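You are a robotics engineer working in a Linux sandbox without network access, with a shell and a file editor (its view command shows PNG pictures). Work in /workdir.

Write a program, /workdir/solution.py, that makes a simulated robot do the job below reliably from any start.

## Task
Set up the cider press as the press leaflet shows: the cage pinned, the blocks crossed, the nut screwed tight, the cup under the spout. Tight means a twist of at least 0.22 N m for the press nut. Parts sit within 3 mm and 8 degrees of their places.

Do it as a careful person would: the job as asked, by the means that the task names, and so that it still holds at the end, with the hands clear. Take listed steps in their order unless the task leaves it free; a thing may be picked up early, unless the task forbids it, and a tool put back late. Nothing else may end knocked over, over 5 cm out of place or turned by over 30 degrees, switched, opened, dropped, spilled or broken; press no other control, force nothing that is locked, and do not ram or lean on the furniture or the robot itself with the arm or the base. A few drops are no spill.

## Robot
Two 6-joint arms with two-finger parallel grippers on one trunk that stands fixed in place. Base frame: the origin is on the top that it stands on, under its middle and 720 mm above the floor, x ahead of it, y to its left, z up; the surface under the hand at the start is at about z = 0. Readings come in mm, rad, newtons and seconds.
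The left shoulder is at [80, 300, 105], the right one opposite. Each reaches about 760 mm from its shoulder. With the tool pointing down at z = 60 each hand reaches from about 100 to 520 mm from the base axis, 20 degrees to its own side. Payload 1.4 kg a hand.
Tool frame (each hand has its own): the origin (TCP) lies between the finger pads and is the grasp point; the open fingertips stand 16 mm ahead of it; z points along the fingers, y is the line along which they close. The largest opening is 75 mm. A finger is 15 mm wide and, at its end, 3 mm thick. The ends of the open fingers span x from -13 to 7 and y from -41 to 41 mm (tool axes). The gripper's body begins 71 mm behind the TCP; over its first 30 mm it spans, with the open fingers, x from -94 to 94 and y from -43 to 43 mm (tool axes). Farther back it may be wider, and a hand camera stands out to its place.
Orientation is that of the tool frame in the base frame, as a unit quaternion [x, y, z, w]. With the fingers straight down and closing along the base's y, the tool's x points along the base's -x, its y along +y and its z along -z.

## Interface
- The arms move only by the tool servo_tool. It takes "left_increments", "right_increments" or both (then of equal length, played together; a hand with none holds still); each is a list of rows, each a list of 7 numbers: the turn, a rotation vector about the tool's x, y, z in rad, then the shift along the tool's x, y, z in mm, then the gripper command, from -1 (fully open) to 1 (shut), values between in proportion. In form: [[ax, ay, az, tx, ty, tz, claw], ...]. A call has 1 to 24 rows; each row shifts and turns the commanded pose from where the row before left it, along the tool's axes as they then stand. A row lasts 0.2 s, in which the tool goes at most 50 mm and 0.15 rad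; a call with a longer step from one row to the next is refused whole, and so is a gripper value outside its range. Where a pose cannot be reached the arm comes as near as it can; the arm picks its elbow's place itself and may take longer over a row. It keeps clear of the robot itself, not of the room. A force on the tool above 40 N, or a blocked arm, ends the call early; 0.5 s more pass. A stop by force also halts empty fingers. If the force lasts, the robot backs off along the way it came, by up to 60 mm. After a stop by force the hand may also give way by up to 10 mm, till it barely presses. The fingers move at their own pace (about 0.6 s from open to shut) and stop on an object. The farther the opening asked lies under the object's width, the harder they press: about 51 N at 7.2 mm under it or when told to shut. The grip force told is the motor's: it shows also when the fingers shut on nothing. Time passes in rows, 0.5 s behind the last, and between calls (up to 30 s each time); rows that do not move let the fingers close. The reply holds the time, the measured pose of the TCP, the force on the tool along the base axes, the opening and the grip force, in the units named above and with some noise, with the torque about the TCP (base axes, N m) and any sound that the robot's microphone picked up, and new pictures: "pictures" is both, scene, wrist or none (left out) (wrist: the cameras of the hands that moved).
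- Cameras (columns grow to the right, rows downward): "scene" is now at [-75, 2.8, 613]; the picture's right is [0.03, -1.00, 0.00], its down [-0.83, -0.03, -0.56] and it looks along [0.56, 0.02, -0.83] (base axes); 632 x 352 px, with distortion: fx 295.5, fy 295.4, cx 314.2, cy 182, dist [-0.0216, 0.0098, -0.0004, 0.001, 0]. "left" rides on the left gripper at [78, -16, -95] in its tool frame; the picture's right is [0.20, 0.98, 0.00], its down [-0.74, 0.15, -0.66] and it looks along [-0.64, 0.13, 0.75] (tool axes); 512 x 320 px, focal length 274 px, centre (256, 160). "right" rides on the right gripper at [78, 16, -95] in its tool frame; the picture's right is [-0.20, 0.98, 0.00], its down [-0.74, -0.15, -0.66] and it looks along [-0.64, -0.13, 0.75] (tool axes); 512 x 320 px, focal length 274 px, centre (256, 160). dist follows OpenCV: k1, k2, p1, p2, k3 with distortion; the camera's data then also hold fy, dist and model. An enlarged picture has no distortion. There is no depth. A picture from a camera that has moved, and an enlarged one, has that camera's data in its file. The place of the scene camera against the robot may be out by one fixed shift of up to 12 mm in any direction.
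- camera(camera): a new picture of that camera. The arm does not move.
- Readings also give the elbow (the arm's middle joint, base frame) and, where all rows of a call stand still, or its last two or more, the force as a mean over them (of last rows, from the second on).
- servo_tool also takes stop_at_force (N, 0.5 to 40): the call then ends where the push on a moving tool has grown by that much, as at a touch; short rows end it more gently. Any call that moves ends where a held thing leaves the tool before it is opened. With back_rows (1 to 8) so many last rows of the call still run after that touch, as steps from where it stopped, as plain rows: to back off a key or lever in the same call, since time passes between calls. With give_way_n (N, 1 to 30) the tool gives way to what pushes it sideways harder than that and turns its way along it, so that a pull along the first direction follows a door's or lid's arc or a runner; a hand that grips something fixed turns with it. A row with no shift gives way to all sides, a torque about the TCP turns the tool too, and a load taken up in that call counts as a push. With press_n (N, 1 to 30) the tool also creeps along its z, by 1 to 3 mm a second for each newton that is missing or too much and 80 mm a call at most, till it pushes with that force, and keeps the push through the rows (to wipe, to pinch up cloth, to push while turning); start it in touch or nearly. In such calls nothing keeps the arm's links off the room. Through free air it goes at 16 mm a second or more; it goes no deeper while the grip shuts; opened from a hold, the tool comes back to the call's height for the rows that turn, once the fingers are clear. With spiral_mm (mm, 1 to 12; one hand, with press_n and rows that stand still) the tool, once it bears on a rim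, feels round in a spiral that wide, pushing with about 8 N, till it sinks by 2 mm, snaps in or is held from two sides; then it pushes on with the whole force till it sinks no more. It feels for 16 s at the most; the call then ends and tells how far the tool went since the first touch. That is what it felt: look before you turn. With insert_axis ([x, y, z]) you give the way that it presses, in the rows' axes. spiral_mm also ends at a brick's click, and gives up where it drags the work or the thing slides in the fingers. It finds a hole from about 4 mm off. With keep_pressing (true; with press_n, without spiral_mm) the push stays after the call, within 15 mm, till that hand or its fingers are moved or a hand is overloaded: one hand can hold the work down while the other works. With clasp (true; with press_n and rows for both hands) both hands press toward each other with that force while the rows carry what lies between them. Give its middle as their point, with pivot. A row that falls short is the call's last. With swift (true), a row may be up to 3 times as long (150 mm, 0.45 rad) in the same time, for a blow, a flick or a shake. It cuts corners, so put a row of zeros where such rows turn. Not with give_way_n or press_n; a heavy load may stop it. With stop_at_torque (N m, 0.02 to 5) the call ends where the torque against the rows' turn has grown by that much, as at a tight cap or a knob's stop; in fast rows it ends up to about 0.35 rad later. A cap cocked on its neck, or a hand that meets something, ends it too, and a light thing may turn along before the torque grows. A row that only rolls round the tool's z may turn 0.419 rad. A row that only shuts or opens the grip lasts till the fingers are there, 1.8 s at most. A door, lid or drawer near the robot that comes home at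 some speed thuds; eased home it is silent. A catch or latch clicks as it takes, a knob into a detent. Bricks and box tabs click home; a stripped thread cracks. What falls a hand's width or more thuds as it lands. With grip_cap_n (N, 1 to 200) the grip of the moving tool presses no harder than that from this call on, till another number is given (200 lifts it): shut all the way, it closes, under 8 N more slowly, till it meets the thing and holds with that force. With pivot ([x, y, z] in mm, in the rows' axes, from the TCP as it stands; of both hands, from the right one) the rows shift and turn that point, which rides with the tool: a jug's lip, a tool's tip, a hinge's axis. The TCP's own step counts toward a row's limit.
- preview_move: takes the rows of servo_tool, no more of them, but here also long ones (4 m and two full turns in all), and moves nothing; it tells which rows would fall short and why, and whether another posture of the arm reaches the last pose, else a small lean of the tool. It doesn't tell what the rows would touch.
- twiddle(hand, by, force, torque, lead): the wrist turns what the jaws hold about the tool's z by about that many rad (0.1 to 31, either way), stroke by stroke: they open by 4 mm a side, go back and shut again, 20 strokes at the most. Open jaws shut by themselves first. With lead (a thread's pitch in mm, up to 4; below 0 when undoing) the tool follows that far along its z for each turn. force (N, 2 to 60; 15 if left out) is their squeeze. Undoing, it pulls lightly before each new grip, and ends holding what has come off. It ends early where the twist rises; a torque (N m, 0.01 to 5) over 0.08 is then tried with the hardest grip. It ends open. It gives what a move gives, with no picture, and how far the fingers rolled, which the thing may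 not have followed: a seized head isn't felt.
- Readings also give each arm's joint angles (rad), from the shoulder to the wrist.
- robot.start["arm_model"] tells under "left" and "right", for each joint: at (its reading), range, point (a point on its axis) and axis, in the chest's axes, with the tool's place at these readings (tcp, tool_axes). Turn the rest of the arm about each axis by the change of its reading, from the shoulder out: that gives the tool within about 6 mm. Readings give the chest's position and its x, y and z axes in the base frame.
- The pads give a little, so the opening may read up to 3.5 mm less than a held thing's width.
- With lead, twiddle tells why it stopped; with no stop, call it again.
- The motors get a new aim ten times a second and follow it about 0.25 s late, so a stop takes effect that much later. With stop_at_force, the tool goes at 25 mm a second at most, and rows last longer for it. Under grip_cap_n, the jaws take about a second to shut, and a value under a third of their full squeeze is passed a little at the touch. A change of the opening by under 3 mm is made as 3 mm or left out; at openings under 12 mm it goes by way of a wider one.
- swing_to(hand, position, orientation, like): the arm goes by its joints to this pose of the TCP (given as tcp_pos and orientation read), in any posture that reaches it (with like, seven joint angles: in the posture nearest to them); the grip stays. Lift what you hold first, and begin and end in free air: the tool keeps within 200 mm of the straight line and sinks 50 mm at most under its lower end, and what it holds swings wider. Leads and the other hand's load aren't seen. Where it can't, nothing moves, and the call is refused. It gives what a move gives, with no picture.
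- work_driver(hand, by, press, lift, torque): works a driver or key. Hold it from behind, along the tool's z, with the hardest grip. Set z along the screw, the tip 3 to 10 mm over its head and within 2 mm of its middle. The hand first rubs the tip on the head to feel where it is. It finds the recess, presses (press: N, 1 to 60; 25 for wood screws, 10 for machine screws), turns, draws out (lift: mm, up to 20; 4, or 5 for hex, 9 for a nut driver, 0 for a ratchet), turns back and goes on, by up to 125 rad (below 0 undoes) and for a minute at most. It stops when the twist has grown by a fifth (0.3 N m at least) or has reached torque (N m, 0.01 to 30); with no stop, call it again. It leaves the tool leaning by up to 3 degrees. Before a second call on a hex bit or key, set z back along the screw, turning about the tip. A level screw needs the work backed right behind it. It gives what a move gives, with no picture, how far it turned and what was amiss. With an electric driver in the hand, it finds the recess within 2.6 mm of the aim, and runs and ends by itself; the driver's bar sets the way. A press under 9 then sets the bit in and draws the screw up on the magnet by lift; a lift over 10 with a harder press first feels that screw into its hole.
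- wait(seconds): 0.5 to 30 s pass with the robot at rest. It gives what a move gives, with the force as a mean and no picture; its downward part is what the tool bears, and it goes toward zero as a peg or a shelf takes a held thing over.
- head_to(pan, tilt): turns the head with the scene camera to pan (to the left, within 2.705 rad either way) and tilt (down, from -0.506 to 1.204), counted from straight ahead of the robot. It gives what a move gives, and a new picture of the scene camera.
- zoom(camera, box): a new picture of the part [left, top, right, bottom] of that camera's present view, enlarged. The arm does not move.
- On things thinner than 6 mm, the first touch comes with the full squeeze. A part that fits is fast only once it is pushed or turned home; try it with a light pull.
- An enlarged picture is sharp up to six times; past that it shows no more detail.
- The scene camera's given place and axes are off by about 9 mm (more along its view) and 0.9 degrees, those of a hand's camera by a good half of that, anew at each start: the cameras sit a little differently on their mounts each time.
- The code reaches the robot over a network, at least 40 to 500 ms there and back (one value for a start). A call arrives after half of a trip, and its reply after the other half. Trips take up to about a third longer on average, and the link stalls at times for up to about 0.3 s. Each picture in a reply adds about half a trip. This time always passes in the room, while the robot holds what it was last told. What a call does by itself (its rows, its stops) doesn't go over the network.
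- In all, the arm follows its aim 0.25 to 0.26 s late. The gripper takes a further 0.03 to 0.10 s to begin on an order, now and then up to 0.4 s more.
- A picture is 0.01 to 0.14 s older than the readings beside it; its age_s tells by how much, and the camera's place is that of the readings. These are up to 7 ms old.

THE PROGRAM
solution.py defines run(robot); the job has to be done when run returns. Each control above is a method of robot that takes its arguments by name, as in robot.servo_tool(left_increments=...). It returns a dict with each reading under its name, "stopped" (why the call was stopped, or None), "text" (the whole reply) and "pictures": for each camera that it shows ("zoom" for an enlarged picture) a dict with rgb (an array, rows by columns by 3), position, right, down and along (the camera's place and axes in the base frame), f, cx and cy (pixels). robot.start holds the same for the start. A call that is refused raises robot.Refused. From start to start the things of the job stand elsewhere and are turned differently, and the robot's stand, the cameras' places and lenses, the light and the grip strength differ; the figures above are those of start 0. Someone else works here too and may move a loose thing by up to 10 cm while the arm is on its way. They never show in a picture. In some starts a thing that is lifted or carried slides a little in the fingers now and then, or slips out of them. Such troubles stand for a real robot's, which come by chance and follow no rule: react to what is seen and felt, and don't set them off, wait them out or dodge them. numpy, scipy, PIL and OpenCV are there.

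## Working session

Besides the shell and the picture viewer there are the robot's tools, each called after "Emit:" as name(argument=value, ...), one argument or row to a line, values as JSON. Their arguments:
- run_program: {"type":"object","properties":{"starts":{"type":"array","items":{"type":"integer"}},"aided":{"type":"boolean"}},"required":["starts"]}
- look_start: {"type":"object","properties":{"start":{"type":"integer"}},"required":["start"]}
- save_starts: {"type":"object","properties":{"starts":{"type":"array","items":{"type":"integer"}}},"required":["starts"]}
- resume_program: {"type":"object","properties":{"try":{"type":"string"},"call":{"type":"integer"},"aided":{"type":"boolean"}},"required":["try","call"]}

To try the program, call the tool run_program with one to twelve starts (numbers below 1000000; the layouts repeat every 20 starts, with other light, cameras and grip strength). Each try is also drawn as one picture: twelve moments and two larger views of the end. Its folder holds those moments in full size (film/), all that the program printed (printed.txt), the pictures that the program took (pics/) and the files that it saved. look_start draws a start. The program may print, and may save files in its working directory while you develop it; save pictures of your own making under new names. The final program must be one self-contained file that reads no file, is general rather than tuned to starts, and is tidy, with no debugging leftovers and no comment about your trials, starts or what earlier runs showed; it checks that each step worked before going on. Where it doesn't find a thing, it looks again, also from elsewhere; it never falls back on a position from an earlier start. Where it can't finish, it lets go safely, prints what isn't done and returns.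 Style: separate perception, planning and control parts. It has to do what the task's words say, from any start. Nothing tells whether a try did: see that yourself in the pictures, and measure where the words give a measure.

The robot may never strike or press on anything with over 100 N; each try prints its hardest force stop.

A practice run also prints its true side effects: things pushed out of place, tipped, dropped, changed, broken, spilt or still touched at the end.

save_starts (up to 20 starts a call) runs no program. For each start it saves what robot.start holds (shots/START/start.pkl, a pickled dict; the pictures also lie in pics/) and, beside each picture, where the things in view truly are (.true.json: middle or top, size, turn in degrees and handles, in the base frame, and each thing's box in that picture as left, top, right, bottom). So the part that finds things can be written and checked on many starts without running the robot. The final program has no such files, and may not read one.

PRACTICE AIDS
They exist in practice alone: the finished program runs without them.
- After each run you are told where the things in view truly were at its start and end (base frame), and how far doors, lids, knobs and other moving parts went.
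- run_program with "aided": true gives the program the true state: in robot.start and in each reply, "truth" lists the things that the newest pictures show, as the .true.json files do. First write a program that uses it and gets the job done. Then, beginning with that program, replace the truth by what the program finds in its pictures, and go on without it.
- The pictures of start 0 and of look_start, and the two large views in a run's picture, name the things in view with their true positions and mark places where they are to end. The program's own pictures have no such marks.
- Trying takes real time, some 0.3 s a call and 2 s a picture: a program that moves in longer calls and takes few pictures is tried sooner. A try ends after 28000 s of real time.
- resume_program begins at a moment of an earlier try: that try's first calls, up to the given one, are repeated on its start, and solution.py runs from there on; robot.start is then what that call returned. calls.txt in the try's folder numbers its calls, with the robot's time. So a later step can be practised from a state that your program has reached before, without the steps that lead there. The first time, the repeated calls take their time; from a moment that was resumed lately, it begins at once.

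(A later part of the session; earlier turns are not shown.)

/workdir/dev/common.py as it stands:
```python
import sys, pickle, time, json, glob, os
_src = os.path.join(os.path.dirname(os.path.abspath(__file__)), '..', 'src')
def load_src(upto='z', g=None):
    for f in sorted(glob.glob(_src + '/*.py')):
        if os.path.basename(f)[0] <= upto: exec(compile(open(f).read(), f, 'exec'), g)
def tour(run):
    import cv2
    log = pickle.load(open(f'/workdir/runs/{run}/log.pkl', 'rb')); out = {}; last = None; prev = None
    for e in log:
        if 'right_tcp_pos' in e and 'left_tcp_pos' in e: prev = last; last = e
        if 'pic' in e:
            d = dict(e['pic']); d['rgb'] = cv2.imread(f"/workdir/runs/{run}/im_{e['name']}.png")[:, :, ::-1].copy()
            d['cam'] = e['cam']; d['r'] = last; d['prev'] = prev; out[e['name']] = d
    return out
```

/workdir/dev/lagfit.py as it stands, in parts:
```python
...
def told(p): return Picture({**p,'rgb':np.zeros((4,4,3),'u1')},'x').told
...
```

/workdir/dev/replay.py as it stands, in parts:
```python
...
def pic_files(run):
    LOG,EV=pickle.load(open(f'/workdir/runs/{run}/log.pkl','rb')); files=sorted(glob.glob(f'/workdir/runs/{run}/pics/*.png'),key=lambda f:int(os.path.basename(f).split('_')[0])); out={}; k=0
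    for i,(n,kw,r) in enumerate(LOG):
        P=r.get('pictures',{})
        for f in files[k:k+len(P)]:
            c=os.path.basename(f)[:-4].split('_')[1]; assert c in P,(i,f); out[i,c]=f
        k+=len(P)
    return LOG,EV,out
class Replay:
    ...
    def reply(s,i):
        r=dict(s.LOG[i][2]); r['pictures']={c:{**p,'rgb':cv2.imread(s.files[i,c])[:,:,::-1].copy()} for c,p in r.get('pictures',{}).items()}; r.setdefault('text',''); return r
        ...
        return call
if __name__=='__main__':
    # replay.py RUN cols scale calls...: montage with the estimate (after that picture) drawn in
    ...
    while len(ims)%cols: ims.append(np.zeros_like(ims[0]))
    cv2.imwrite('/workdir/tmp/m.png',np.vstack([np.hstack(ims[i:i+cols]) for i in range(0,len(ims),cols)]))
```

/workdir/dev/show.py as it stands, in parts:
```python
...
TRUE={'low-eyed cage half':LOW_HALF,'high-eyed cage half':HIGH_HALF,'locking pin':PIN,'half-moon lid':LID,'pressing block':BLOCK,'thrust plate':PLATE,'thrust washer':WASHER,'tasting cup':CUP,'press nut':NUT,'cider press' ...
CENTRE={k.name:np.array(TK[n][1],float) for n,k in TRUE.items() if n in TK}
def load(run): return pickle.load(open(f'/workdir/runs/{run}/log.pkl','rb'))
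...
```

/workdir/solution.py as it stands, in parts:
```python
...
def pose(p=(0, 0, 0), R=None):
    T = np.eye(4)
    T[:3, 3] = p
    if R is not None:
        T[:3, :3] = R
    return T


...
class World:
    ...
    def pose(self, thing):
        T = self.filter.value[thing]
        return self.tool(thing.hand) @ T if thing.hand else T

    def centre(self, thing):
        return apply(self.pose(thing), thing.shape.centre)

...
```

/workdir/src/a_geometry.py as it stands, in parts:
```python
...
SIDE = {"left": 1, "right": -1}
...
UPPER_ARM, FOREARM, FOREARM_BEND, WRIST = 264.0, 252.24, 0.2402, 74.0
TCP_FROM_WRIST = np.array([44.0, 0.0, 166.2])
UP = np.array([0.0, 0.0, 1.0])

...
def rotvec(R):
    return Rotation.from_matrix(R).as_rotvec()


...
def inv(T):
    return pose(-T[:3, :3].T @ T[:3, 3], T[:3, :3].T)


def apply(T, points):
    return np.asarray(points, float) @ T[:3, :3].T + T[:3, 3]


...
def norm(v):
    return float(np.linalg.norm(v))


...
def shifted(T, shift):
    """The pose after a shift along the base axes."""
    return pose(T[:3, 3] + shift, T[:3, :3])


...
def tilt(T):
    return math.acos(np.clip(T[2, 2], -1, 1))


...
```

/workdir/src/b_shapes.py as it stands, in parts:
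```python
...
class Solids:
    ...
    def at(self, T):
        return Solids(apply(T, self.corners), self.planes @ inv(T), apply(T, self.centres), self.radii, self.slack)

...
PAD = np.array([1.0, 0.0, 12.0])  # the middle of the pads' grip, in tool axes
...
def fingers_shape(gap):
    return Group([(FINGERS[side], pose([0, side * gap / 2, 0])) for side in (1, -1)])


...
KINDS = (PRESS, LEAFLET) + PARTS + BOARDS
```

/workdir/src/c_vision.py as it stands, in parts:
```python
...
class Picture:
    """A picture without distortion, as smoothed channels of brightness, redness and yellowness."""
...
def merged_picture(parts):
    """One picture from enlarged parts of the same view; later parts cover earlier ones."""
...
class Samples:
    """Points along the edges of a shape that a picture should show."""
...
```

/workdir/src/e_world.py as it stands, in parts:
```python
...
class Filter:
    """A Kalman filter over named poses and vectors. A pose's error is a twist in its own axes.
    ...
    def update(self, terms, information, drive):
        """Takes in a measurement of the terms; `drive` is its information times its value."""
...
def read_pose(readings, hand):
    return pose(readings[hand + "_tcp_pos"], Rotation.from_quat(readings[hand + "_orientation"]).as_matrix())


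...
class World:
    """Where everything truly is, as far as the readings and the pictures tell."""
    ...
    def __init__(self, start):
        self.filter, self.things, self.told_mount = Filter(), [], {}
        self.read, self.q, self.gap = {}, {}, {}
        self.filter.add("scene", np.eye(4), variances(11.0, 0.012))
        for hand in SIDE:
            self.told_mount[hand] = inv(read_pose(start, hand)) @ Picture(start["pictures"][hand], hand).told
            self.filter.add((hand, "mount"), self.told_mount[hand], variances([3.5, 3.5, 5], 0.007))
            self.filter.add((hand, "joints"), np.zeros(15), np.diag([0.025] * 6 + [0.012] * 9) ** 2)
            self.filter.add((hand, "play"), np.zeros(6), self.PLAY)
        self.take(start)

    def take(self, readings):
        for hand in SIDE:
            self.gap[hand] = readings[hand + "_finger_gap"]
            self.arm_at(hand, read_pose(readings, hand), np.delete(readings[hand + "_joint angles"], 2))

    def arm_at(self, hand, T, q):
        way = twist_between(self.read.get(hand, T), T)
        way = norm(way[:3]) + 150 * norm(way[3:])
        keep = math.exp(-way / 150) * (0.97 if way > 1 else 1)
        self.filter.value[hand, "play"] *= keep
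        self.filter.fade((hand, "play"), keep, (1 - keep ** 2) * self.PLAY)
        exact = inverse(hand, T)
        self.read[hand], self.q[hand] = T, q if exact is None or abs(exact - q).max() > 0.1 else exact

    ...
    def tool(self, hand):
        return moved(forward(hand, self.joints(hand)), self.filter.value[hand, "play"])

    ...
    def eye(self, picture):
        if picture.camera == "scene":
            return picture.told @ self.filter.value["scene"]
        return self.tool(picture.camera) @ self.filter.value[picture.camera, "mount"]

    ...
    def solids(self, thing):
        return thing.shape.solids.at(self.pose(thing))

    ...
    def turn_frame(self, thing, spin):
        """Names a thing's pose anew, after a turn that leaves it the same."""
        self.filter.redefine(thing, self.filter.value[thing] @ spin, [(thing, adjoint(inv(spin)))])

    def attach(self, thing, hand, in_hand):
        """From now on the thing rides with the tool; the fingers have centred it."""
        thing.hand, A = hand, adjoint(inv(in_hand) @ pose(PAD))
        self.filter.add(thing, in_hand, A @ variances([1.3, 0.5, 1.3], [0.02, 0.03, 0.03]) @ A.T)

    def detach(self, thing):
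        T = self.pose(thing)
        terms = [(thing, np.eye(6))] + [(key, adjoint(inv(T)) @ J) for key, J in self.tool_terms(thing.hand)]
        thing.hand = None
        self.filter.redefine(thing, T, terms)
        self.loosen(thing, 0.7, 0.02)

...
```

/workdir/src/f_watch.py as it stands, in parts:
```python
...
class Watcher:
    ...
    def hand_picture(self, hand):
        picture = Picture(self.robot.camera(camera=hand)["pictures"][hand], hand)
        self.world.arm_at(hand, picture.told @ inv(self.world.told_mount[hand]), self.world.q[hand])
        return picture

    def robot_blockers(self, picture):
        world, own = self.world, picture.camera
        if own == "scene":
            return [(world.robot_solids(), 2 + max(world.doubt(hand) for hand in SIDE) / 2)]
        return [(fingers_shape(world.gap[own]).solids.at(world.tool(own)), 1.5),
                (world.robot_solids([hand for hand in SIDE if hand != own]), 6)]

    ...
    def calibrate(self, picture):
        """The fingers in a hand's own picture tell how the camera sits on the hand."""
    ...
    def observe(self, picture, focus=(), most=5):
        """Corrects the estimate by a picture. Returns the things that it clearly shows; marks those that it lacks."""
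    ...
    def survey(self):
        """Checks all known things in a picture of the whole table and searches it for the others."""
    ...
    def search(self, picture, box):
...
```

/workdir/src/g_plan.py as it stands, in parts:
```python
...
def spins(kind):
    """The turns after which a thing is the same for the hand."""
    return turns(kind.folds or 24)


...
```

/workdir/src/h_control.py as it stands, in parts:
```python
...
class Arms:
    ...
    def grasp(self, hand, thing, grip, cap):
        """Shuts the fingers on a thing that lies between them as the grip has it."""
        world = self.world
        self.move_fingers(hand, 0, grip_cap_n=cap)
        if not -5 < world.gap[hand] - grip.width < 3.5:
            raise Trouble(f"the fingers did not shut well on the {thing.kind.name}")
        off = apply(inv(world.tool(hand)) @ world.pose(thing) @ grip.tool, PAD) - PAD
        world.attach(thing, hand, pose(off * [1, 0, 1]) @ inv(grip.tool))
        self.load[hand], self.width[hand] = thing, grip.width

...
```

```bash
cd /workdir/dev; python3 show.py 008_start6 60 200 | cut -c1-230; python3 - <<'E'
import pickle
LOG,EV=pickle.load(open('/workdir/runs/008_start6/log.pkl','rb'))
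for i,(n,kw,r) in enumerate(LOG):
    for t in r.get('truth',[]):
        if 'cup' in t['name'] and i>60: print(i,{k:v for k,v in t.items() if k not in('name','box','handles')})
    if r.get('stopped'): print(r['text'][:1500])
E
```

```text
 60 servo_ t96 r n15 d61.3 -> [316.9 -98.2 224.3] F[0. 4. 3.] gap 0.0
 61 camera camera=right
 62 zoom   camera=scene
 63 servo_ t100 r n17 d61.0 -> [ 264.7 -121.7  220.5] F[ 0. -3.  2.] gap 0.0
 64 camera camera=right
 65 zoom   camera=scene
 66 servo_ t105 r n18 d56.3 -> [313.3 -87.  215.5] F[2. 4. 3.] gap 0.0
 67 camera camera=right
 68 zoom   camera=scene
 69 servo_ t109 r n18 d59.8 -> [ 260.  -123.3  214.8] F[-1. -4. -1.] gap 0.0
 70 camera camera=right
 71 zoom   camera=scene
 72 servo_ t114 r n17 d61.1 -> [315.4 -89.8 213.3] F[2. 4. 3.] gap 0.0
 73 camera camera=right
 74 zoom   camera=scene
 75 servo_ t118 r n18 d61.1 -> [ 260.2 -122.5  211.4] F[-1. -3. -1.] gap 0.0
 76 camera camera=right
 77 zoom   camera=scene
 78 servo_ t120 r n4 d29.9 -> [ 261.4 -117.5  236.8] F[-3. -3. -5.] gap 0.0
 79 camera camera=right
 80 zoom   camera=scene
    80 >do the cup
    80 >take 
 81 servo_ t124 r n12 d347.2 -> [129.3 158.1 108.6] F[-0. -1. -0.] gap 72.1
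 82 camera camera=right
 83 servo_ t127 r n6 d42.6 -> [124.3 170.5  69.3] F[1. 6. 2.] gap 72.1
 84 camera camera=right
 85 servo_ t128 r n1 d2.0 -> [125.6 170.3  67.8] F[-0. -4. -0.] gap 72.1
 86 servo_ t130 r n8 d23.5 -> [127.9 169.7  44.8] F[-1. -4.  0.] gap 72.1 stop_at_force=18.0
 87 servo_ t131 r n1 d1.3 -> [129.3 169.4  44.4] F[-1. -2. -2.] gap 72.1
 88 servo_ t133 r n1 d0.0 -> [129.5 170.3  42.7] F[0. 1. 1.] gap 54.4 grip_cap_n=18.0
 89 servo_ t135 r n6 d29.8 -> [129.8 170.3  69.1] F[-1. -1. -2.] gap 54.4
 90 camera camera=right
    90 >lower cup
 91 servo_ t139 r n22 d336.9 -> [128.8 132.2 166.2] F[0. 8. 3.] gap 27.5 STOP stopped in row 6 (right hand): the held thing left the tool; the commanded pose is now the measured one
    91 !lower the arm was stopped on its way
    91 !do the arm was stopped on its way
    91 >recover 
 92 servo_ t141 r n1 d0.0 -> [127.2 132.4 165.6] F[ 0. -0.  1.] gap 61.9
 93 servo_ t143 r n6 d49.2 -> [128.5 130.8 211. ] F[-0.  0. -2.] gap 61.9
 94 servo_ t147 r n17 d583.4 -> [ 362.8 -295.4  407.9] F[-0.  3. -2.] gap 61.9
 95 zoom   camera=scene
 96 zoom   camera=scene
 97 zoom   camera=scene
 98 zoom   camera=scene
 99 zoom   camera=scene
100 zoom   camera=scene
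101 zoom   camera=scene
    101 >do the cup
    101 >look_for cup
102 zoom   camera=scene
103 zoom   camera=scene
104 zoom   camera=scene
105 zoom   camera=scene
106 zoom   camera=scene
107 zoom   camera=scene
108 zoom   camera=scene
109 servo_ t157 r n21 d318.0 -> [ 226.4 -323.   108.1] F[0. 1. 1.] gap 61.9
110 camera camera=right
111 servo_ t163 r n21 d317.4 -> [ 364.1 -299.9  404.2] F[-1. -2. -5.] gap 61.9
112 servo_ t167 l n15 d352.0 -> [220.8 292.7 118.5] F[2. 1. 2.] gap 75.1
113 camera camera=left
114 servo_ t172 l n15 d352.1 -> [358.7 301.9 401.5] F[ 1.  2. -1.] gap 75.1
115 servo_ t176 r n17 d332.0 -> [ 260.7 -418.2  107. ] F[ 2. -3.  3.] gap 61.9
116 camera camera=right
117 servo_ t181 r n16 d337.4 -> [ 362.9 -294.7  404. ] F[ 1. -1. -1.] gap 61.9
118 servo_ t184 l n15 d407.1 -> [226.9 531.1 110. ] F[ 0. -1.  0.] gap 75.1
119 camera camera=left
120 servo_ t189 l n15 d409.5 -> [358.4 308.9 404.4] F[ 2. -1.  4.] gap 75.1
121 servo_ t193 r n16 d317.9 -> [ 276.4 -293.4  105.1] F[2. 0. 3.] gap 61.9
122 camera camera=right
    122 >take 
123 servo_ t197 r n10 d279.1 -> [ 414.9 -531.2  107.4] F[-6.  5. -4.] gap 71.7
124 camera camera=right
    124 !take the cup is not where it was
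    124 !do the cup is not where it was
    124 >recover 
125 servo_ t199 r n6 d49.5 -> [ 415.6 -530.4  152.4] F[-3.  2. -3.] gap 71.7
126 servo_ t203 r n15 d358.6 -> [ 361.2 -295.5  411.9] F[ 1. -2.  6.] gap 71.7
127 zoom   camera=scene
128 zoom   camera=scene
129 zoom   camera=scene
130 zoom   camera=scene
131 zoom   camera=scene
132 zoom   camera=scene
133 zoom   camera=scene
134 zoom   camera=scene
135 zoom   camera=scene
136 zoom   camera=scene
137 zoom   camera=scene
138 zoom   camera=scene
139 zoom   camera=scene
140 zoom   camera=scene
61 {'centre': [131.0, 170.0, 19.0], 'size': [56.0, 53.0, 38.0], 'yaw': 155.0, 'tilt': 0, 'foot_top_z': [0.0, 38.0]}
62 {'centre': [131.0, 170.0, 19.0], 'size': [56.0, 53.0, 38.0], 'yaw': 155.0, 'tilt': 0, 'foot_top_z': [0.0, 38.0]}
63 {'centre': [131.0, 170.0, 19.0], 'size': [56.0, 53.0, 38.0], 'yaw': 155.0, 'tilt': 0, 'foot_top_z': [0.0, 38.0]}
64 {'centre': [131.0, 170.0, 19.0], 'size': [56.0, 53.0, 38.0], 'yaw': 155.0, 'tilt': 0, 'foot_top_z': [0.0, 38.0]}
65 {'centre': [131.0, 170.0, 19.0], 'size': [56.0, 53.0, 38.0], 'yaw': 155.0, 'tilt': 0, 'foot_top_z': [0.0, 38.0]}
66 {'centre': [131.0, 170.0, 19.0], 'size': [56.0, 53.0, 38.0], 'yaw': 155.0, 'tilt': 0, 'foot_top_z': [0.0, 38.0]}
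67 {'centre': [131.0, 170.0, 19.0], 'size': [56.0, 53.0, 38.0], 'yaw': 155.0, 'tilt': 0, 'foot_top_z': [0.0, 38.0]}
68 {'centre': [131.0, 170.0, 19.0], 'size': [56.0, 53.0, 38.0], 'yaw': 155.0, 'tilt': 0, 'foot_top_z': [0.0, 38.0]}
69 {'centre': [131.0, 170.0, 19.0], 'size': [56.0, 53.0, 38.0], 'yaw': 155.0, 'tilt': 0, 'foot_top_z': [0.0, 38.0]}
70 {'centre': [131.0, 170.0, 19.0], 'size': [56.0, 53.0, 38.0], 'yaw': 155.0, 'tilt': 0, 'foot_top_z': [0.0, 38.0]}
71 {'centre': [131.0, 170.0, 19.0], 'size': [56.0, 53.0, 38.0], 'yaw': 155.0, 'tilt': 0, 'foot_top_z': [0.0, 38.0]}
72 {'centre': [131.0, 170.0, 19.0], 'size': [56.0, 53.0, 38.0], 'yaw': 155.0, 'tilt': 0, 'foot_top_z': [0.0, 38.0]}
73 {'centre': [131.0, 170.0, 19.0], 'size': [56.0, 53.0, 38.0], 'yaw': 155.0, 'tilt': 0, 'foot_top_z': [0.0, 38.0]}
74 {'centre': [131.0, 170.0, 19.0], 'size': [56.0, 53.0, 38.0], 'yaw': 155.0, 'tilt': 0, 'foot_top_z': [0.0, 38.0]}
75 {'centre': [131.0, 170.0, 19.0], 'size': [56.0, 53.0, 38.0], 'yaw': 155.0, 'tilt': 0, 'foot_top_z': [0.0, 38.0]}
76 {'centre': [131.0, 170.0, 19.0], 'size': [56.0, 53.0, 38.0], 'yaw': 155.0, 'tilt': 0, 'foot_top_z': [0.0, 38.0]}
77 {'centre': [131.0, 170.0, 19.0], 'size': [56.0, 53.0, 38.0], 'yaw': 155.0, 'tilt': 0, 'foot_top_z': [0.0, 38.0]}
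78 {'centre': [131.0, 170.0, 19.0], 'size': [56.0, 53.0, 38.0], 'yaw': 155.0, 'tilt': 0, 'foot_top_z': [0.0, 38.0]}
79 {'centre': [131.0, 170.0, 19.0], 'size': [56.0, 53.0, 38.0], 'yaw': 155.0, 'tilt': 0, 'foot_top_z': [0.0, 38.0]}
80 {'centre': [131.0, 170.0, 19.0], 'size': [56.0, 53.0, 38.0], 'yaw': 155.0, 'tilt': 0, 'foot_top_z': [0.0, 38.0]}
81 {'centre': [131.0, 170.0, 19.0], 'size': [56.0, 53.0, 38.0], 'yaw': 155.0, 'tilt': 0, 'foot_top_z': [0.0, 38.0]}
82 {'centre': [131.0, 170.0, 19.0], 'size': [56.0, 53.0, 38.0], 'yaw': 155.0, 'tilt': 0, 'foot_top_z': [0.0, 38.0]}
83 {'centre': [131.0, 170.0, 19.0], 'size': [56.0, 53.0, 38.0], 'yaw': 155.0, 'tilt': 0, 'foot_top_z': [0.0, 38.0]}
84 {'centre': [131.0, 170.0, 19.0], 'size': [56.0, 53.0, 38.0], 'yaw': 155.0, 'tilt': 0, 'foot_top_z': [0.0, 38.0]}
85 {'centre': [131.0, 170.0, 19.0], 'size': [56.0, 53.0, 38.0], 'yaw': 155.0, 'tilt': 0, 'foot_top_z': [0.0, 38.0]}
86 {'centre': [131.0, 170.0, 19.0], 'size': [56.0, 53.0, 38.0], 'yaw': 155.0, 'tilt': 0, 'foot_top_z': [0.0, 38.0]}
87 {'centre': [131.0, 170.0, 19.0], 'size': [56.0, 53.0, 38.0], 'yaw': 155.0, 'tilt': 0, 'foot_top_z': [0.0, 38.0]}
88 {'centre': [132.0, 170.0, 19.0], 'size': [56.0, 53.0, 38.0], 'yaw': 156.0, 'tilt': 0, 'foot_top_z': [0.0, 38.0]}
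89 {'centre': [132.0, 170.0, 45.0], 'size': [56.0, 53.0, 38.0], 'yaw': 156.0, 'tilt': 0, 'foot_top_z': [26.0, 65.0]}
90 {'centre': [132.0, 170.0, 45.0], 'size': [56.0, 53.0, 38.0], 'yaw': 156.0, 'tilt': 0, 'foot_top_z': [26.0, 65.0]}
91 {'centre': [134.0, 203.0, 26.0], 'size': [56.0, 53.0, 38.0], 'yaw': -154.0, 'tilt': 86, 'foot_top_z': [-5.0, 56.0]}
clock: 138.8
left_tcp_pos: [359.4, 294.5, 404.3]
left_orientation: [0.019, 0.77, -0.009, 0.637]
left_ft_force: [1.5, 1.0, 0.3]
left_wrist_torque: [-0.03, 0.03, -0.02]
left_finger_gap: 75.1
left_grip_force: 0.0
left_joint angles: [0.002, -0.56, 0.0, 1.665, 0.654, 1.536, -0.017]
left_elbow: [-59.9, 300.0, 329.0]
right_tcp_pos: [128.8, 132.2, 166.2]
right_orientation: [-0.627, 0.736, 0.182, 0.178]
right_ft_force: [0.4, 8.2, 3.0]
right_wrist_torque: [-0.13, 0.0, -0.1]
right_finger_gap: 27.5
right_grip_force: 0.1
right_joint angles: [1.393, 0.346, 0.0, 1.292, 0.99, 1.517, -0.003]
right_elbow: [79.1, -192.0, 353.3]
right joints allow a turn about the tool's z of: [2.094, -2.094]
chest position: [0.0, -0.0, 104.9]
chest axes: [[1.0, 0.0, 0.0], [0.0, 1.0, 0.0], [0.0, 0.0, 1.0]]
head pan, tilt: [0.002, 1.002]
stopped in row 6 (right hand): the held thing left the tool; the commanded pose is now the measured one
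92 {'centre': [134.0, 203.0, 26.0], 'size': [56.0, 53.0, 38.0], 'yaw': -154.0, 'tilt': 86, 'foot_top_z': [-5.0, 56.0]}
93 {'centre': [134.0, 203.0, 26.0], 'size': [56.0, 53.0, 38.0], 'yaw': -154.0, 'tilt': 86, 'foot_top_z': [-5.0, 56.0]}
94 {'centre': [134.0, 203.0, 26.0], 'size': [56.0, 53.0, 38.0], 'yaw': -154.0, 'tilt': 86, 'foot_top_z': [-5.0, 56.0]}
95 {'centre': [134.0, 203.0, 26.0], 'size': [56.0, 53.0, 38.0], 'yaw': -154.0, 'tilt': 86, 'foot_top_z': [-5.0, 56.0]}
96 {'centre': [134.0, 203.0, 26.0], 'size': [56.0, 53.0, 38.0], 'yaw': -154.0, 'tilt': 86, 'foot_top_z': [-5.0, 56.0]}
97 {'centre': [134.0, 203.0, 26.0], 'size': [56.0, 53.0, 38.0], 'yaw': -154.0, 'tilt': 86, 'foot_top_z': [-5.0, 56.0]}
98 {'centre': [134.0, 203.0, 26.0], 'size': [56.0, 53.0, 38.0], 'yaw': -154.0, 'tilt': 86, 'foot_top_z': [-5.0, 56.0]}
99 {'centre': [134.0, 203.0, 26.0], 'size': [56.0, 53.0, 38.0], 'yaw': -154.0, 'tilt': 86, 'foot_top_z': [-5.0, 56.0]}
100 {'centre': [134.0, 203.0, 26.0], 'size': [56.0, 53.0, 38.0], 'yaw': -154.0, 'tilt': 86, 'foot_top_z': [-5.0, 56.0]}
101 {'centre': [134.0, 203.0, 26.0], 'size': [56.0, 53.0, 38.0], 'yaw': -154.0, 'tilt': 86, 'foot_top_z': [-5.0, 56.0]}
102 {'centre': [134.0, 203.0, 26.0], 'size': [56.0, 53.0, 38.0], 'yaw': -154.0, 'tilt': 86, 'foot_top_z': [-5.0, 56.0]}
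103 {'centre': [134.0, 203.0, 26.0], 'size': [56.0, 53.0, 38.0], 'yaw': -154.0, 'tilt': 86, 'foot_top_z': [-5.0, 56.0]}
104 {'centre': [134.0, 203.0, 26.0], 'size': [56.0, 53.0, 38.0], 'yaw': -154.0, 'tilt': 86, 'foot_top_z': [-5.0, 56.0]}
105 {'centre': [134.0, 203.0, 26.0], 'size': [56.0, 53.0, 38.0], 'yaw': -154.0, 'tilt': 86, 'foot_top_z': [-5.0, 56.0]}
106 {'centre': [134.0, 203.0, 26.0], 'size': [56.0, 53.0, 38.0], 'yaw': -154.0, 'tilt': 86, 'foot_top_z': [-5.0, 56.0]}
107 {'centre': [134.0, 203.0, 26.0], 'size': [56.0, 53.0, 38.0], 'yaw': -154.0, 'tilt': 86, 'foot_top_z': [-5.0, 56.0]}
108 {'centre': [134.0, 203.0, 26.0], 'size': [56.0, 53.0, 38.0], 'yaw': -154.0, 'tilt': 86, 'foot_top_z': [-5.0, 56.0]}
109 {'centre': [134.0, 203.0, 26.0], 'size': [56.0, 53.0, 38.0], 'yaw': -154.0, 'tilt': 86, 'foot_top_z': [-5.0, 56.0]}
110 {'centre': [134.0, 203.0, 26.0], 'size': [56.0, 53.0, 38.0], 'yaw': -154.0, 'tilt': 86, 'foot_top_z': [-5.0, 56.0]}
111 {'centre': [134.0, 203.0, 26.0], 'size': [56.0, 53.0, 38.0], 'yaw': -154.0, 'tilt': 86, 'foot_top_z': [-5.0, 56.0]}
112 {'centre': [134.0, 203.0, 26.0], 'size': [56.0, 53.0, 38.0], 'yaw': -154.0, 'tilt': 86, 'foot_top_z': [-5.0, 56.0]}
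113 {'centre': [134.0, 203.0, 26.0], 'size': [56.0, 53.0, 38.0], 'yaw': -154.0, 'tilt': 86, 'foot_top_z': [-5.0, 56.0]}
114 {'centre': [134.0, 203.0, 26.0], 'size': [56.0, 53.0, 38.0], 'yaw': -154.0, 'tilt': 86, 'foot_top_z': [-5.0, 56.0]}
115 {'centre': [134.0, 203.0, 26.0], 'size': [56.0, 53.0, 38.0], 'yaw': -154.0, 'tilt': 86, 'foot_top_z': [-5.0, 56.0]}
116 {'centre': [134.0, 203.0, 26.0], 'size': [56.0, 53.0, 38.0], 'yaw': -154.0, 'tilt': 86, 'foot_top_z': [-5.0, 56.0]}
117 {'centre': [134.0, 203.0, 26.0], 'size': [56.0, 53.0, 38.0], 'yaw': -154.0, 'tilt': 86, 'foot_top_z': [-5.0, 56.0]}
118 {'centre': [134.0, 203.0, 26.0], 'size': [56.0, 53.0, 38.0], 'yaw': -154.0, 'tilt': 86, 'foot_top_z': [-5.0, 56.0]}
119 {'centre': [134.0, 203.0, 26.0], 'size': [56.0, 53.0, 38.0], 'yaw': -154.0, 'tilt': 86, 'foot_top_z': [-5.0, 56.0]}
120 {'centre': [134.0, 203.0, 26.0], 'size': [56.0, 53.0, 38.0], 'yaw': -154.0, 'tilt': 86, 'foot_top_z': [-5.0, 56.0]}
121 {'centre': [134.0, 203.0, 26.0], 'size': [56.0, 53.0, 38.0], 'yaw': -154.0, 'tilt': 86, 'foot_top_z': [-5.0, 56.0]}
122 {'centre': [134.0, 203.0, 26.0], 'size': [56.0, 53.0, 38.0], 'yaw': -154.0, 'tilt': 86, 'foot_top_z': [-5.0, 56.0]}
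123 {'centre': [134.0, 203.0, 26.0], 'size': [56.0, 53.0, 38.0], 'yaw': -154.0, 'tilt': 86, 'foot_top_z': [-5.0, 56.0]}
124 {'centre': [134.0, 203.0, 26.0], 'size': [56.0, 53.0, 38.0], 'yaw': -154.0, 'tilt': 86, 'foot_top_z': [-5.0, 56.0]}
125 {'centre': [134.0, 203.0, 26.0], 'size': [56.0, 53.0, 38.0], 'yaw': -154.0, 'tilt': 86, 'foot_top_z': [-5.0, 56.0]}
126 {'centre': [134.0, 203.0, 26.0], 'size': [56.0, 53.0, 38.0], 'yaw': -154.0, 'tilt': 86, 'foot_top_z': [-5.0, 56.0]}
127 {'centre': [134.0, 203.0, 26.0], 'size': [56.0, 53.0, 38.0], 'yaw': -154.0, 'tilt': 86, 'foot_top_z': [-5.0, 56.0]}
128 {'centre': [134.0, 203.0, 26.0], 'size': [56.0, 53.0, 38.0], 'yaw': -154.0, 'tilt': 86, 'foot_top_z': [-5.0, 56.0]}
129 {'centre': [134.0, 203.0, 26.0], 'size': [56.0, 53.0, 38.0], 'yaw': -154.0, 'tilt': 86, 'foot_top_z': [-5.0, 56.0]}
130 {'centre': [134.0, 203.0, 26.0], 'size': [56.0, 53.0, 38.0], 'yaw': -154.0, 'tilt': 86, 'foot_top_z': [-5.0, 56.0]}
131 {'centre': [134.0, 203.0, 26.0], 'size': [56.0, 53.0, 38.0], 'yaw': -154.0, 'tilt': 86, 'foot_top_z': [-5.0, 56.0]}
132 {'centre': [134.0, 203.0, 26.0], 'size': [56.0, 53.0, 38.0], 'yaw': -154.0, 'tilt': 86, 'foot_top_z': [-5.0, 56.0]}
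133 {'centre': [134.0, 203.0, 26.0], 'size': [56.0, 53.0, 38.0], 'yaw': -154.0, 'tilt': 86, 'foot_top_z': [-5.0, 56.0]}
134 {'centre': [134.0, 203.0, 26.0], 'size': [56.0, 53.0, 38.0], 'yaw': -154.0, 'tilt': 86, 'foot_top_z': [-5.0, 56.0]}
135 {'centre': [134.0, 203.0, 26.0], 'size': [56.0, 53.0, 38.0], 'yaw': -154.0, 'tilt': 86, 'foot_top_z': [-5.0, 56.0]}
136 {'centre': [134.0, 203.0, 26.0], 'size': [56.0, 53.0, 38.0], 'yaw': -154.0, 'tilt': 86, 'foot_top_z': [-5.0, 56.0]}
137 {'centre': [134.0, 203.0, 26.0], 'size': [56.0, 53.0, 38.0], 'yaw': -154.0, 'tilt': 86, 'foot_top_z': [-5.0, 56.0]}
138 {'centre': [134.0, 203.0, 26.0], 'size': [56.0, 53.0, 38.0], 'yaw': -154.0, 'tilt': 86, 'foot_top_z': [-5.0, 56.0]}
139 {'centre': [134.0, 203.0, 26.0], 'size': [56.0, 53.0, 38.0], 'yaw': -154.0, 'tilt': 86, 'foot_top_z': [-5.0, 56.0]}
140 {'centre': [134.0, 203.0, 26.0], 'size': [56.0, 53.0, 38.0], 'yaw': -154.0, 'tilt': 86, 'foot_top_z': [-5.0, 56.0]}
```

```bash
cd /workdir; head -c 3000 tmp/layouts.txt; cat runs/008_start6/printed.txt | tail -20; python3 - <<'E'
import json,glob,collections
c=collections.Counter()
for f in glob.glob('/workdir/shots/*/pics/*scene*.true.json'):
    d=json.load(open(f))
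    for t in (d if isinstance(d,list) else d.get('things',d)): c[t['name']]+=1
print(c)
E
```

```text
-- 0
   cage board [281.0, 328.0, 22.0] [300.0, 250.0, 44.0] -89.0 0 [0.0, 44.0] 
   half-moon lid [153.0, -481.0, 26.0] [125.0, 61.0, 31.0] 26.0 0 [10.0, 41.0] 
   half-moon lid [327.0, -427.0, 26.0] [125.0, 61.0, 31.0] -88.0 0 [10.0, 41.0] 
   high-eyed cage half [301.0, 314.0, 53.0] [84.0, 190.0, 85.0] -89.0 0 [10.0, 95.0] 
   locking pin [188.0, 216.0, 45.0] [17.0, 17.0, 70.0] -89.0 0 [10.0, 80.0] 
   locking pin [243.0, 217.0, 45.0] [17.0, 17.0, 70.0] -89.0 0 [10.0, 80.0] 
   low-eyed cage half [358.0, 504.0, 49.0] [84.0, 190.0, 85.0] -34.0 7 [-5.0, 104.0] 
   press leaflet [545.0, -390.0, 133.0] [420.0, 193.0, 265.0] -90.0 0 [0.0, 265.0] 
   press nut [482.0, -119.0, 13.0] [80.0, 32.0, 26.0] -110.0 0 [0.0, 26.0] 
   pressing block [223.0, -289.0, 21.0] [88.0, 22.0, 22.0] -88.0 0 [10.0, 32.0] 
   pressing block [275.0, -288.0, 21.0] [88.0, 22.0, 22.0] -88.0 0 [10.0, 32.0] 
   pressing block [327.0, -286.0, 21.0] [88.0, 22.0, 22.0] -88.0 0 [10.0, 32.0] 
   pressing block [409.0, -103.0, 11.0] [88.0, 22.0, 22.0] 102.0 0 [0.0, 22.0] 
   tasting cup [504.0, 74.0, 19.0] [56.0, 53.0, 38.0] -32.0 0 [0.0, 38.0] 
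   thrust plate [396.0, -284.0, 23.0] [48.0, 90.0, 12.0] 2.0 0 [17.0, 29.0] 
   thrust washer [133.0, 113.0, 5.0] [36.0, 36.0, 10.0] 117.0 0 [0.0, 10.0] 
-- 1
   cage board [335.0, 272.0, 22.0] [300.0, 250.0, 44.0] -88.0 0 [0.0, 44.0] 
   cider press [280.0, -155.0, 104.0] [202.0, 226.0, 209.0] -90.0 0 [0.0, 209.0] 
   half-moon lid [286.0, -493.0, 26.0] [125.0, 61.0, 31.0] -87.0 0 [10.0, 41.0] 
   half-moon lid [381.0, -488.0, 26.0] [125.0, 61.0, 31.0] -87.0 0 [10.0, 41.0] 
   high-eyed cage half [355.0, 259.0, 53.0] [84.0, 190.0, 85.0] -88.0 0 [10.0, 95.0] 
   locking pin [244.0, 159.0, 45.0] [17.0, 17.0, 70.0] -88.0 0 [10.0, 80.0] 
   locking pin [299.0, 161.0, 45.0] [17.0, 17.0, 70.0] -88.0 0 [10.0, 80.0] 
   low-eyed cage half [314.0, 427.0, 52.0] [84.0, 190.0, 85.0] -64.0 14 [-8.0, 113.0] 
   press nut [549.0, -174.0, 13.0] [80.0, 32.0, 26.0] 91.0 0 [0.0, 26.0] 
   pressing block [176.0, -449.0, 17.0] [88.0, 22.0, 22.0] -141.0 9 [0.0, 34.0] 
   pressing block [274.0, -352.0, 21.0] [88.0, 22.0, 22.0] -87.0 0 [10.0, 32.0] 
   pressing block [326.0, -349.0, 21.0] [88.0, 22.0, 22.0] -87.0 0 [10.0, 32.0] 
   pressing block [378.0, -346.0, 21.0] [88.0, 22.0, 22.0] -87.0 0 [10.0, 32.0] 
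   tasting cup [430.0, 134.0, 29.0] [56.0, 53.0, 38.0] -21.0 0 [10.0, 48.0] 
   thrust plate [447.0, -343.0, 23.0] [48.0, 90.0, 12.0] 3.0 0 [17.0, 29.0] 
   thrust washer [161.0, 85.0, 5.0] [36.0, 36.0, 10.0] -124.0 0 [0.0, 10.0] 
-- 2
   block board [348.0, -415.0, 9.0] [270.0, 280.0, 17.0] -88.0 0 [0.0, 17.0] 
   cage board [346.0, 265.0, 22.0] [300.0, 250.0, 44.0] -85.0 0 [0.0, 44.0] 
   half-moon lid [249.0, -528.0, 26.0] [125.0, 61.0, 31.0] -153.0 0 [10.0, 41.0] 
   half-moon lid [386.0, -469.0, 26.0] [125.0, 61.0, 31.0] -88.0 0 [10.0, 41.0] 
   high-eyed cage half [367.0, 253.0, 53.0] [84.0, 190.0, 85.0] -85.0 0 [10.0, 95.0] 
   locking pin [260.0, 148.013 the arm was stopped on its way
13 the cup is not where it was
Counter({'pressing block': 79, 'locking pin': 40, 'half-moon lid': 39, 'low-eyed cage half': 20, 'high-eyed cage half': 20, 'thrust plate': 20, 'thrust washer': 20, 'tasting cup': 20, 'press nut': 20, 'cage board': 20, 'block board': 16, 'cider press': 5, 'press leaflet': 1})
```

View /workdir/runs/008_start6/film.png

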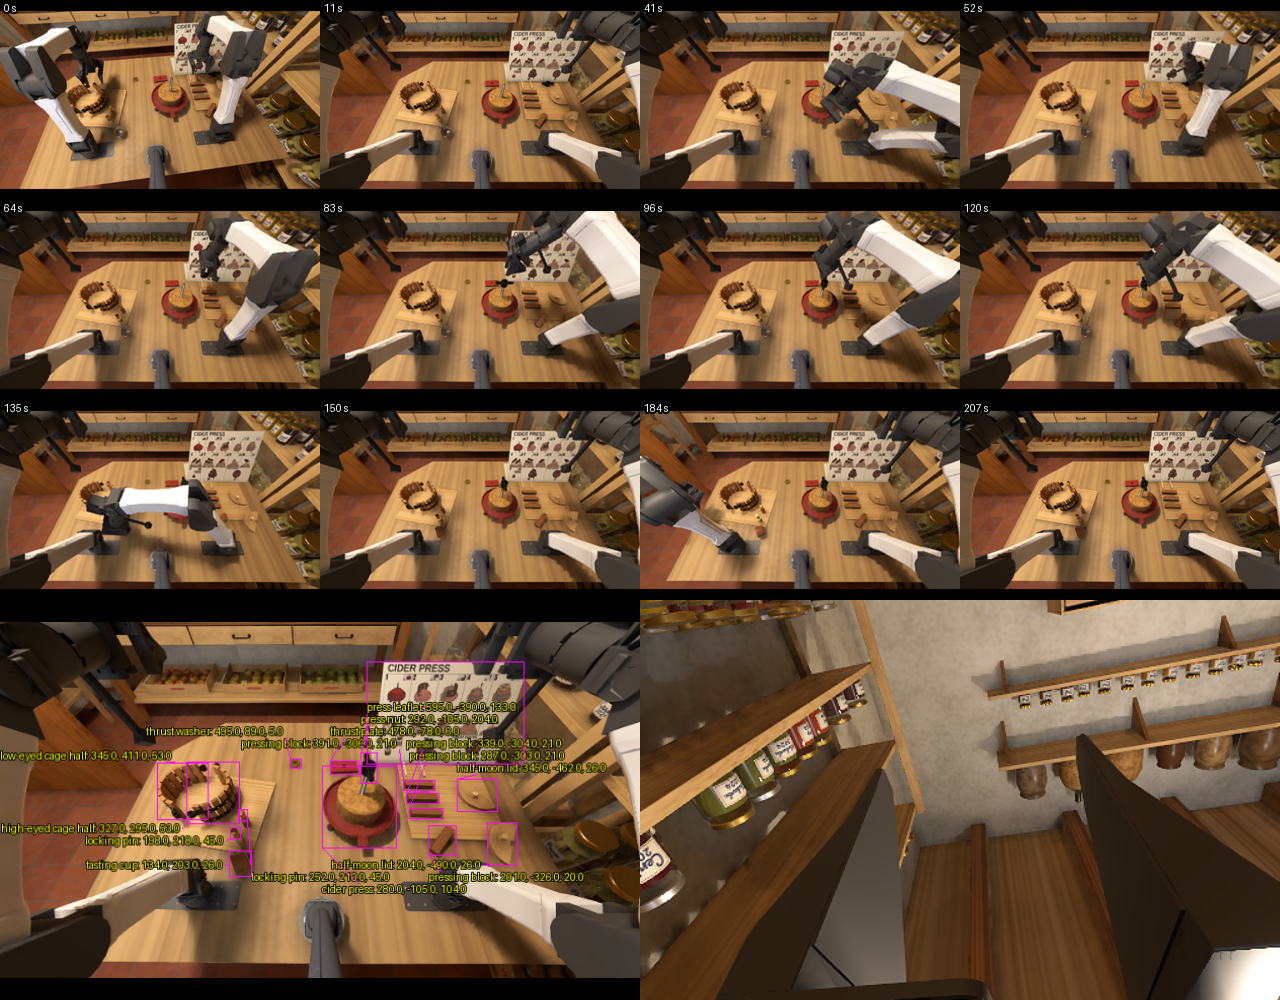

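```bash
cd /workdir/dev
cat > ops8.py <<'E'
"""makes ops.pkl for run 008 by replaying its own solution"""
import sys; sys.path.insert(0,'/workdir/dev')
from replay import Replay, Ended
import pickle, numpy as np, os
run=sys.argv[1]; g={}; exec(open(f'/workdir/runs/{run}/solution.py').read(),g)
R=Replay(run); OPS=[]; job=g['Job'](R); W=job.world; g['STATE']['job']=job; g['note']=lambda *a,**k:0
def who(t): return (t.kind.name,W.centre(t),t.hand)
depth=[0]
def wrap(cls,name,make,after=False):
    inner=getattr(cls,name)
    def outer(self,*a,**k):
        top=not depth[0]; d=make(*a,**k) if top else None; depth[0]+=1
        try: r=inner(self,*a,**k)
        finally: depth[0]-=1
        if top: OPS.append(dict(op=name,call=R.i,**d)); 
        if top and name=='turn_frame': OPS[-1]['pose']=W.pose(a[0])
        return r
    setattr(cls,name,outer)
wrap(g['Watcher'],'observe',lambda p,focus=(),most=5:dict(focus=[who(t) for t in focus],most=most))
wrap(g['Watcher'],'calibrate',lambda p:{}); wrap(g['Watcher'],'survey',lambda:{}); wrap(g['Watcher'],'search',lambda p,box:dict(box=box))
wrap(g['World'],'turn_frame',lambda t,s:dict(thing=who(t))); wrap(g['World'],'detach',lambda t:dict(thing=who(t)))
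inner=g['Arms'].grasp
def grasp(self,hand,thing,grip,cap):
    d=who(thing); inner(self,hand,thing,grip,cap); OPS.append(dict(op='attach',call=R.i,thing=d,hand=hand,tool=grip.tool))
g['Arms'].grasp=grasp
try: g['main'](job)
except Ended as e: print(run,'ended',e,len(R.LOG))
pickle.dump(OPS,open(f'/workdir/runs/{run}/ops.pkl','wb')); print(run,R.i,len(R.LOG),len(OPS))
E
for s in 4 6 7; do OMP_NUM_THREADS=1 timeout 500 python3 ops8.py 008_start$s 2>&1 | tail -2; done & for s in 10 11 13; do OMP_NUM_THREADS=1 timeout 500 python3 ops8.py 008_start$s 2>&1 | tail -2; done; wait; cat dims.py | head -20
```

```text
12 the nut is not where it was
008_start4 105 106 23
13 the cup is not where it was
008_start10 219 220 83
13 the cup is not where it was
008_start6 140 141 42
008_start11 163 164 67
008_start7 164 165 69
11 no washer is found within reach
008_start13 341 342 112
import sys; sys.path.insert(0,'/workdir/dev')
from common import *
load_src('d', globals())
np.set_printoptions(precision=2, suppress=True, linewidth=170)
def overlay(pic, eye, things, sc=2, gain=True):
    im = cv2.resize(pic.rgb[:, :, ::-1], None, fx=sc, fy=sc, interpolation=cv2.INTER_CUBIC)
    if gain: im = np.clip((im/255.)**0.75*270,0,255).astype('u1')
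    for sh, T in things:
        s = Samples(sh, T, pic, eye, [(o.solids.at(W), -0.3) for o, W in things if o is not sh or W is not T], most=900)
        for p in s.pixels: cv2.circle(im, tuple(np.round((p + 0.5) * sc * 4 - 2).astype(int)), 4, (0, 255, 0), -1, cv2.LINE_AA, 2)
    return im
def bundle(build, dims, free, pics, eyes, bodies, eye_sig, body_sig, reaches, dim_sig=3.0, extra=lambda name: [], verbose=True):
    """pics: list of (Picture, eyekey, [bodykeys]); eyes: dict key->pose; bodies: key->[shapekey, pose]"""
    ek, bk = list(eyes), list(bodies); n = len(free) + 6 * (len(ek) + len(bk))
    e0 = {k: v.copy() for k, v in eyes.items()}; b0 = {k: v[1].copy() for k, v in bodies.items()}; d0 = dict(dims)
    sig = np.concatenate([[dim_sig] * len(free)] + [eye_sig(k) for k in ek] + [body_sig(k) for k in bk])
    for reach in reaches:
        shapes = build(dims); alts = [build({**dims, f: dims[f] + 0.05}) for f in free]
        H = np.diag(1 / sig ** 2); x0 = np.concatenate([[dims[f] - d0[f] for f in free]] + [twist_between(e0[k], eyes[k]) for k in ek] + [twist_between(b0[k], bodies[k][1]) for k in bk])
        blocks = []
```

```bash
cd /workdir; python3 - <<'E'
import re
p='src/e_world.py'; s=open(p).read()
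s=s.replace('''        self.filter, self.things, self.told_mount = Filter(), [], {}
''','''        self.filter, self.things, self.told_mount, self.told_shift = Filter(), [], {}, {hand: [] for hand in SIDE}
''')
s=s.replace('''            self.told_mount[hand] = inv(read_pose(start, hand)) @ Picture(start["pictures"][hand], hand).told
''','''            turn = read_pose(start, hand)[:3, :3].T @ Picture(start["pictures"][hand], hand).told[:3, :3]
            self.told_mount[hand] = pose(CAMERA_AT * [1, SIDE[hand], 1], turn)
''')
s=s.replace('''    def arm_at(self, hand, T, q):
''','''    def take_picture(self, picture):
        """A hand's picture tells where that arm has come to rest, but for a fixed shift against its readings."""
        hand = picture.camera
        T = picture.told @ inv(self.told_mount[hand])
        self.told_shift[hand].append((T - self.read[hand])[:3, 3])
        self.arm_at(hand, shifted(T, -np.median(self.told_shift[hand], axis=0)), self.q[hand])

    def arm_at(self, hand, T, q):
''')
s=s.replace('''    def attach(self, thing, hand, in_hand):
        """From now on the thing rides with the tool; the fingers have centred it."""
''','''    def attach(self, thing, hand, grip):
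        """From now on the thing rides with the tool, which aimed at this pose on it; the fingers have centred it."""
        off = apply(inv(self.tool(hand)) @ self.pose(thing) @ grip, PAD) - PAD
        in_hand = pose(off * [1, 0, 1]) @ inv(grip)
''')
open(p,'w').write(s)
p='src/a_geometry.py'; s=open(p).read()
s=s.replace('''TCP_FROM_WRIST = np.array([44.0, 0.0, 166.2])
''','''TCP_FROM_WRIST, CAMERA_AT = np.array([44.0, 0.0, 166.2]), np.array([77.8, -16.1, -95.0])
''')
open(p,'w').write(s)
p='src/f_watch.py'; s=open(p).read()
s=s.replace('''        self.world.arm_at(hand, picture.told @ inv(self.world.told_mount[hand]), self.world.q[hand])
''','''        self.world.take_picture(picture)
''')
open(p,'w').write(s)
p='src/h_control.py'; s=open(p).read()
s=s.replace('''        off = apply(inv(world.tool(hand)) @ world.pose(thing) @ grip.tool, PAD) - PAD
        world.attach(thing, hand, pose(off * [1, 0, 1]) @ inv(grip.tool))
''','''        world.attach(thing, hand, grip.tool)
''')
open(p,'w').write(s)
E
cd dev; cat > perc.py <<'E'
"""perc.py RUN [from to] [show calls..]: replays a try's perception with the present source and compares it with the truth"""
from show import *
from replay import Replay
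import cv2
BY={k.name:k for k in KINDS}; NAME={k:n for n,k in TRUE.items()}
CENTRE.update({'press':np.array([-12.0,0,104.5]),'nut':np.array([0,0,13.]),'cup':np.array([0,0,19.]),'pin':np.array([0,0,35.]),'washer':np.array([0,0,5.]),'plate':np.array([0,0,6.]),'block':np.array([0,0,11.])})
def true_of(truth,kind,c):
    ts=[t for t in truth if t['name']==NAME.get(kind)]
    return min(ts,key=lambda t:norm(np.array(t['centre'])-c),default=None)
def overlay(W,P,sc=2,things=None,eye=None):
    im=cv2.resize(P.rgb[:,:,::-1],None,fx=sc,fy=sc,interpolation=cv2.INTER_CUBIC); im=np.clip((im/255.)**0.6*280,0,255).astype('u1')
    th=things or [(t.shape,W.pose(t)) for t in W.things if not t.lost]; eye=W.eye(P) if eye is None else eye
    rb=Watcher.robot_blockers(type('o',(),{'world':W}),P) if W else []
    if W and P.camera!='scene': th.append((fingers_shape(W.gap[P.camera]),W.tool(P.camera)))
    for k,(sh,T) in enumerate(th):
        own=isinstance(sh,Group)
        s=Samples(sh,T,P,eye,[(o.solids.at(X),-0.3) for o,X in th if X is not T]+([] if own else rb),most=130)
        for p in s.pixels: cv2.circle(im,tuple(np.round((p+0.5)*sc*4-2).astype(int)),4,(255,255,0) if own else (0,255,0),-1,cv2.LINE_AA,2)
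    return im
def montage(ims,cols,out='/workdir/tmp/m.png'):
    H=max(i.shape[0] for i in ims);Wd=max(i.shape[1] for i in ims)
    ims=[cv2.copyMakeBorder(i,0,H-i.shape[0],0,Wd-i.shape[1],0) for i in ims]
    while len(ims)%cols: ims.append(np.zeros_like(ims[0]))
    cv2.imwrite(out,np.vstack([np.hstack(ims[i:i+cols]) for i in range(0,len(ims),cols)]))
def replay(run,upto=10**9,each=None):
    R=Replay(run); f=f'/workdir/runs/{run}/ops.pkl'
    OPS=pickle.load(open(f,'rb')) if os.path.exists(f) else [e for e in R.EV if 'op' in e]
    W=World(R.start); V=Watcher(R,W); S=type('S',(),{})(); S.W,S.V,S.R,S.truth,S.P=W,V,R,{},None
    def thing(d):
        ts=[t for t in W.things if t.kind.name==d[0] and t.hand==d[2]]
        t=min(ts,key=lambda t:norm(W.centre(t)-d[1]),default=None)
        return t if t and norm(W.centre(t)-d[1])<45 else None
    zooms=[]; V.table_picture=lambda: merged_picture(zooms[-7:])
    for i,(n,kw,r) in enumerate(R.LOG):
        if i>upto: break
        if 'refused' in r: continue
        if i and 'clock' in r: W.take(r)
        S.i,S.reply=i,r
        if n in('camera','zoom','head_to'):
            c,d=list(R.reply(i)['pictures'].items())[0]
            if n=='head_to': V.scene=d
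            elif n=='zoom': zooms=zooms[-7:]+[d]; S.P=Picture(d,'scene')
            else: S.P=Picture(d,c); W.take_picture(S.P)
        ops=[o for o in OPS if o['call']==i]
        for o in ops:
            t=thing(o['thing']) if 'thing' in o else None; S.focus=[]
            if o['op']=='observe': S.focus=[t for t in map(thing,o['focus']) if t]; S.shown=V.observe(S.P,S.focus,o['most'])
            elif o['op']=='calibrate': V.calibrate(S.P)
            elif o['op']=='survey': V.survey()
            elif o['op']=='search': V.search(S.P,o['box'])
            elif t is None: print(i,'no thing for',o['op'],o.get('thing'))
            elif o['op']=='turn_frame': W.turn_frame(t,min(spins(t.kind),key=lambda s:norm(rotvec((inv(W.pose(t)@s)@o['pose'])[:3,:3]))))
            elif o['op']=='attach': W.attach(t,o['hand'],o['tool'])
            elif o['op']=='detach': W.detach(t)
            if each: each(S,o)
        if each and not ops and n in('camera','zoom'): S.focus=[]; each(S,{'op':'picture'})
    return S
def errors(S,ts):
    out=[]
    for t in ts:
        T=S.W.pose(t); c=apply(T,CENTRE[t.kind.name]); tr=true_of(S.reply.get('truth',[]),t.kind,c)
        if tr: out.append('%s%s%s %s t%.0f/%d'%(t.kind.name[:4],'*'*bool(t.hand),'' if t in S.shown else '?',c-tr['centre'],np.degrees(tilt(T)),tr['tilt']))
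    return ' | '.join(out)
if __name__=='__main__':
    run=sys.argv[1]; a,b=map(int,sys.argv[2:4]); show=list(map(int,sys.argv[4:])); ims=[]
    def each(S,o):
        if a<=S.i and o['op']=='observe' and S.focus: print(S.i,S.P.camera[0],errors(S,S.focus))
        if S.i in show and o['op'] in('observe','picture'):
            ims.append(overlay(S.W,S.P,float(os.environ.get('SC',1.25)))); cv2.putText(ims[-1],str(S.i),(3,16),0,0.6,(0,255,255),2)
    replay(run,b,each)
    if ims: montage(ims,int(os.environ.get('COLS',2)))
E
rm -f ../tmp/m.png; python3 show.py 008_start4 | cut -c1-300; echo; python3 perc.py 008_start4 0 60
```

```text
    0 >begin     19 >do the press nut    19 >take     24 !take the nut is not where it was    24 !do the nut is not where it was    24 >recover     34 >do the press nut    34 >take     44 >lower nut    57 >screw the press nut nut

22 r nut [ 4.4 -3.  -2.5] t2/0
24 r nut [ 3.8 -3.4 -1.7] t2/0
36 r nut [6.2 2.7 0.4] t0/0
38 r nut [6.  2.6 0.3] t1/0
44 r nut* [6.6 4.5 0.8] t2/2
47 r pres [6.  2.9 0.7] t0/0 | nut* [4.9 0.9 1.5] t2/2
50 r pres [6.  3.2 0.7] t0/0 | nut* [5.1 0.6 1. ] t1/1
53 r pres [6.1 3.3 0.7] t0/0 | nut* [4.9 0.8 1.5] t0/1
57 r pres [6.1 3.5 0.7] t0/0 | nut* [4.5 0.7 1.1] t1/2
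```

```bash
cd /workdir/dev; SC=1.6 python3 perc.py 008_start4 0 60 38 44 50 53 >/dev/null; ls ../tmp/m.png
```

```text
../tmp/m.png
```

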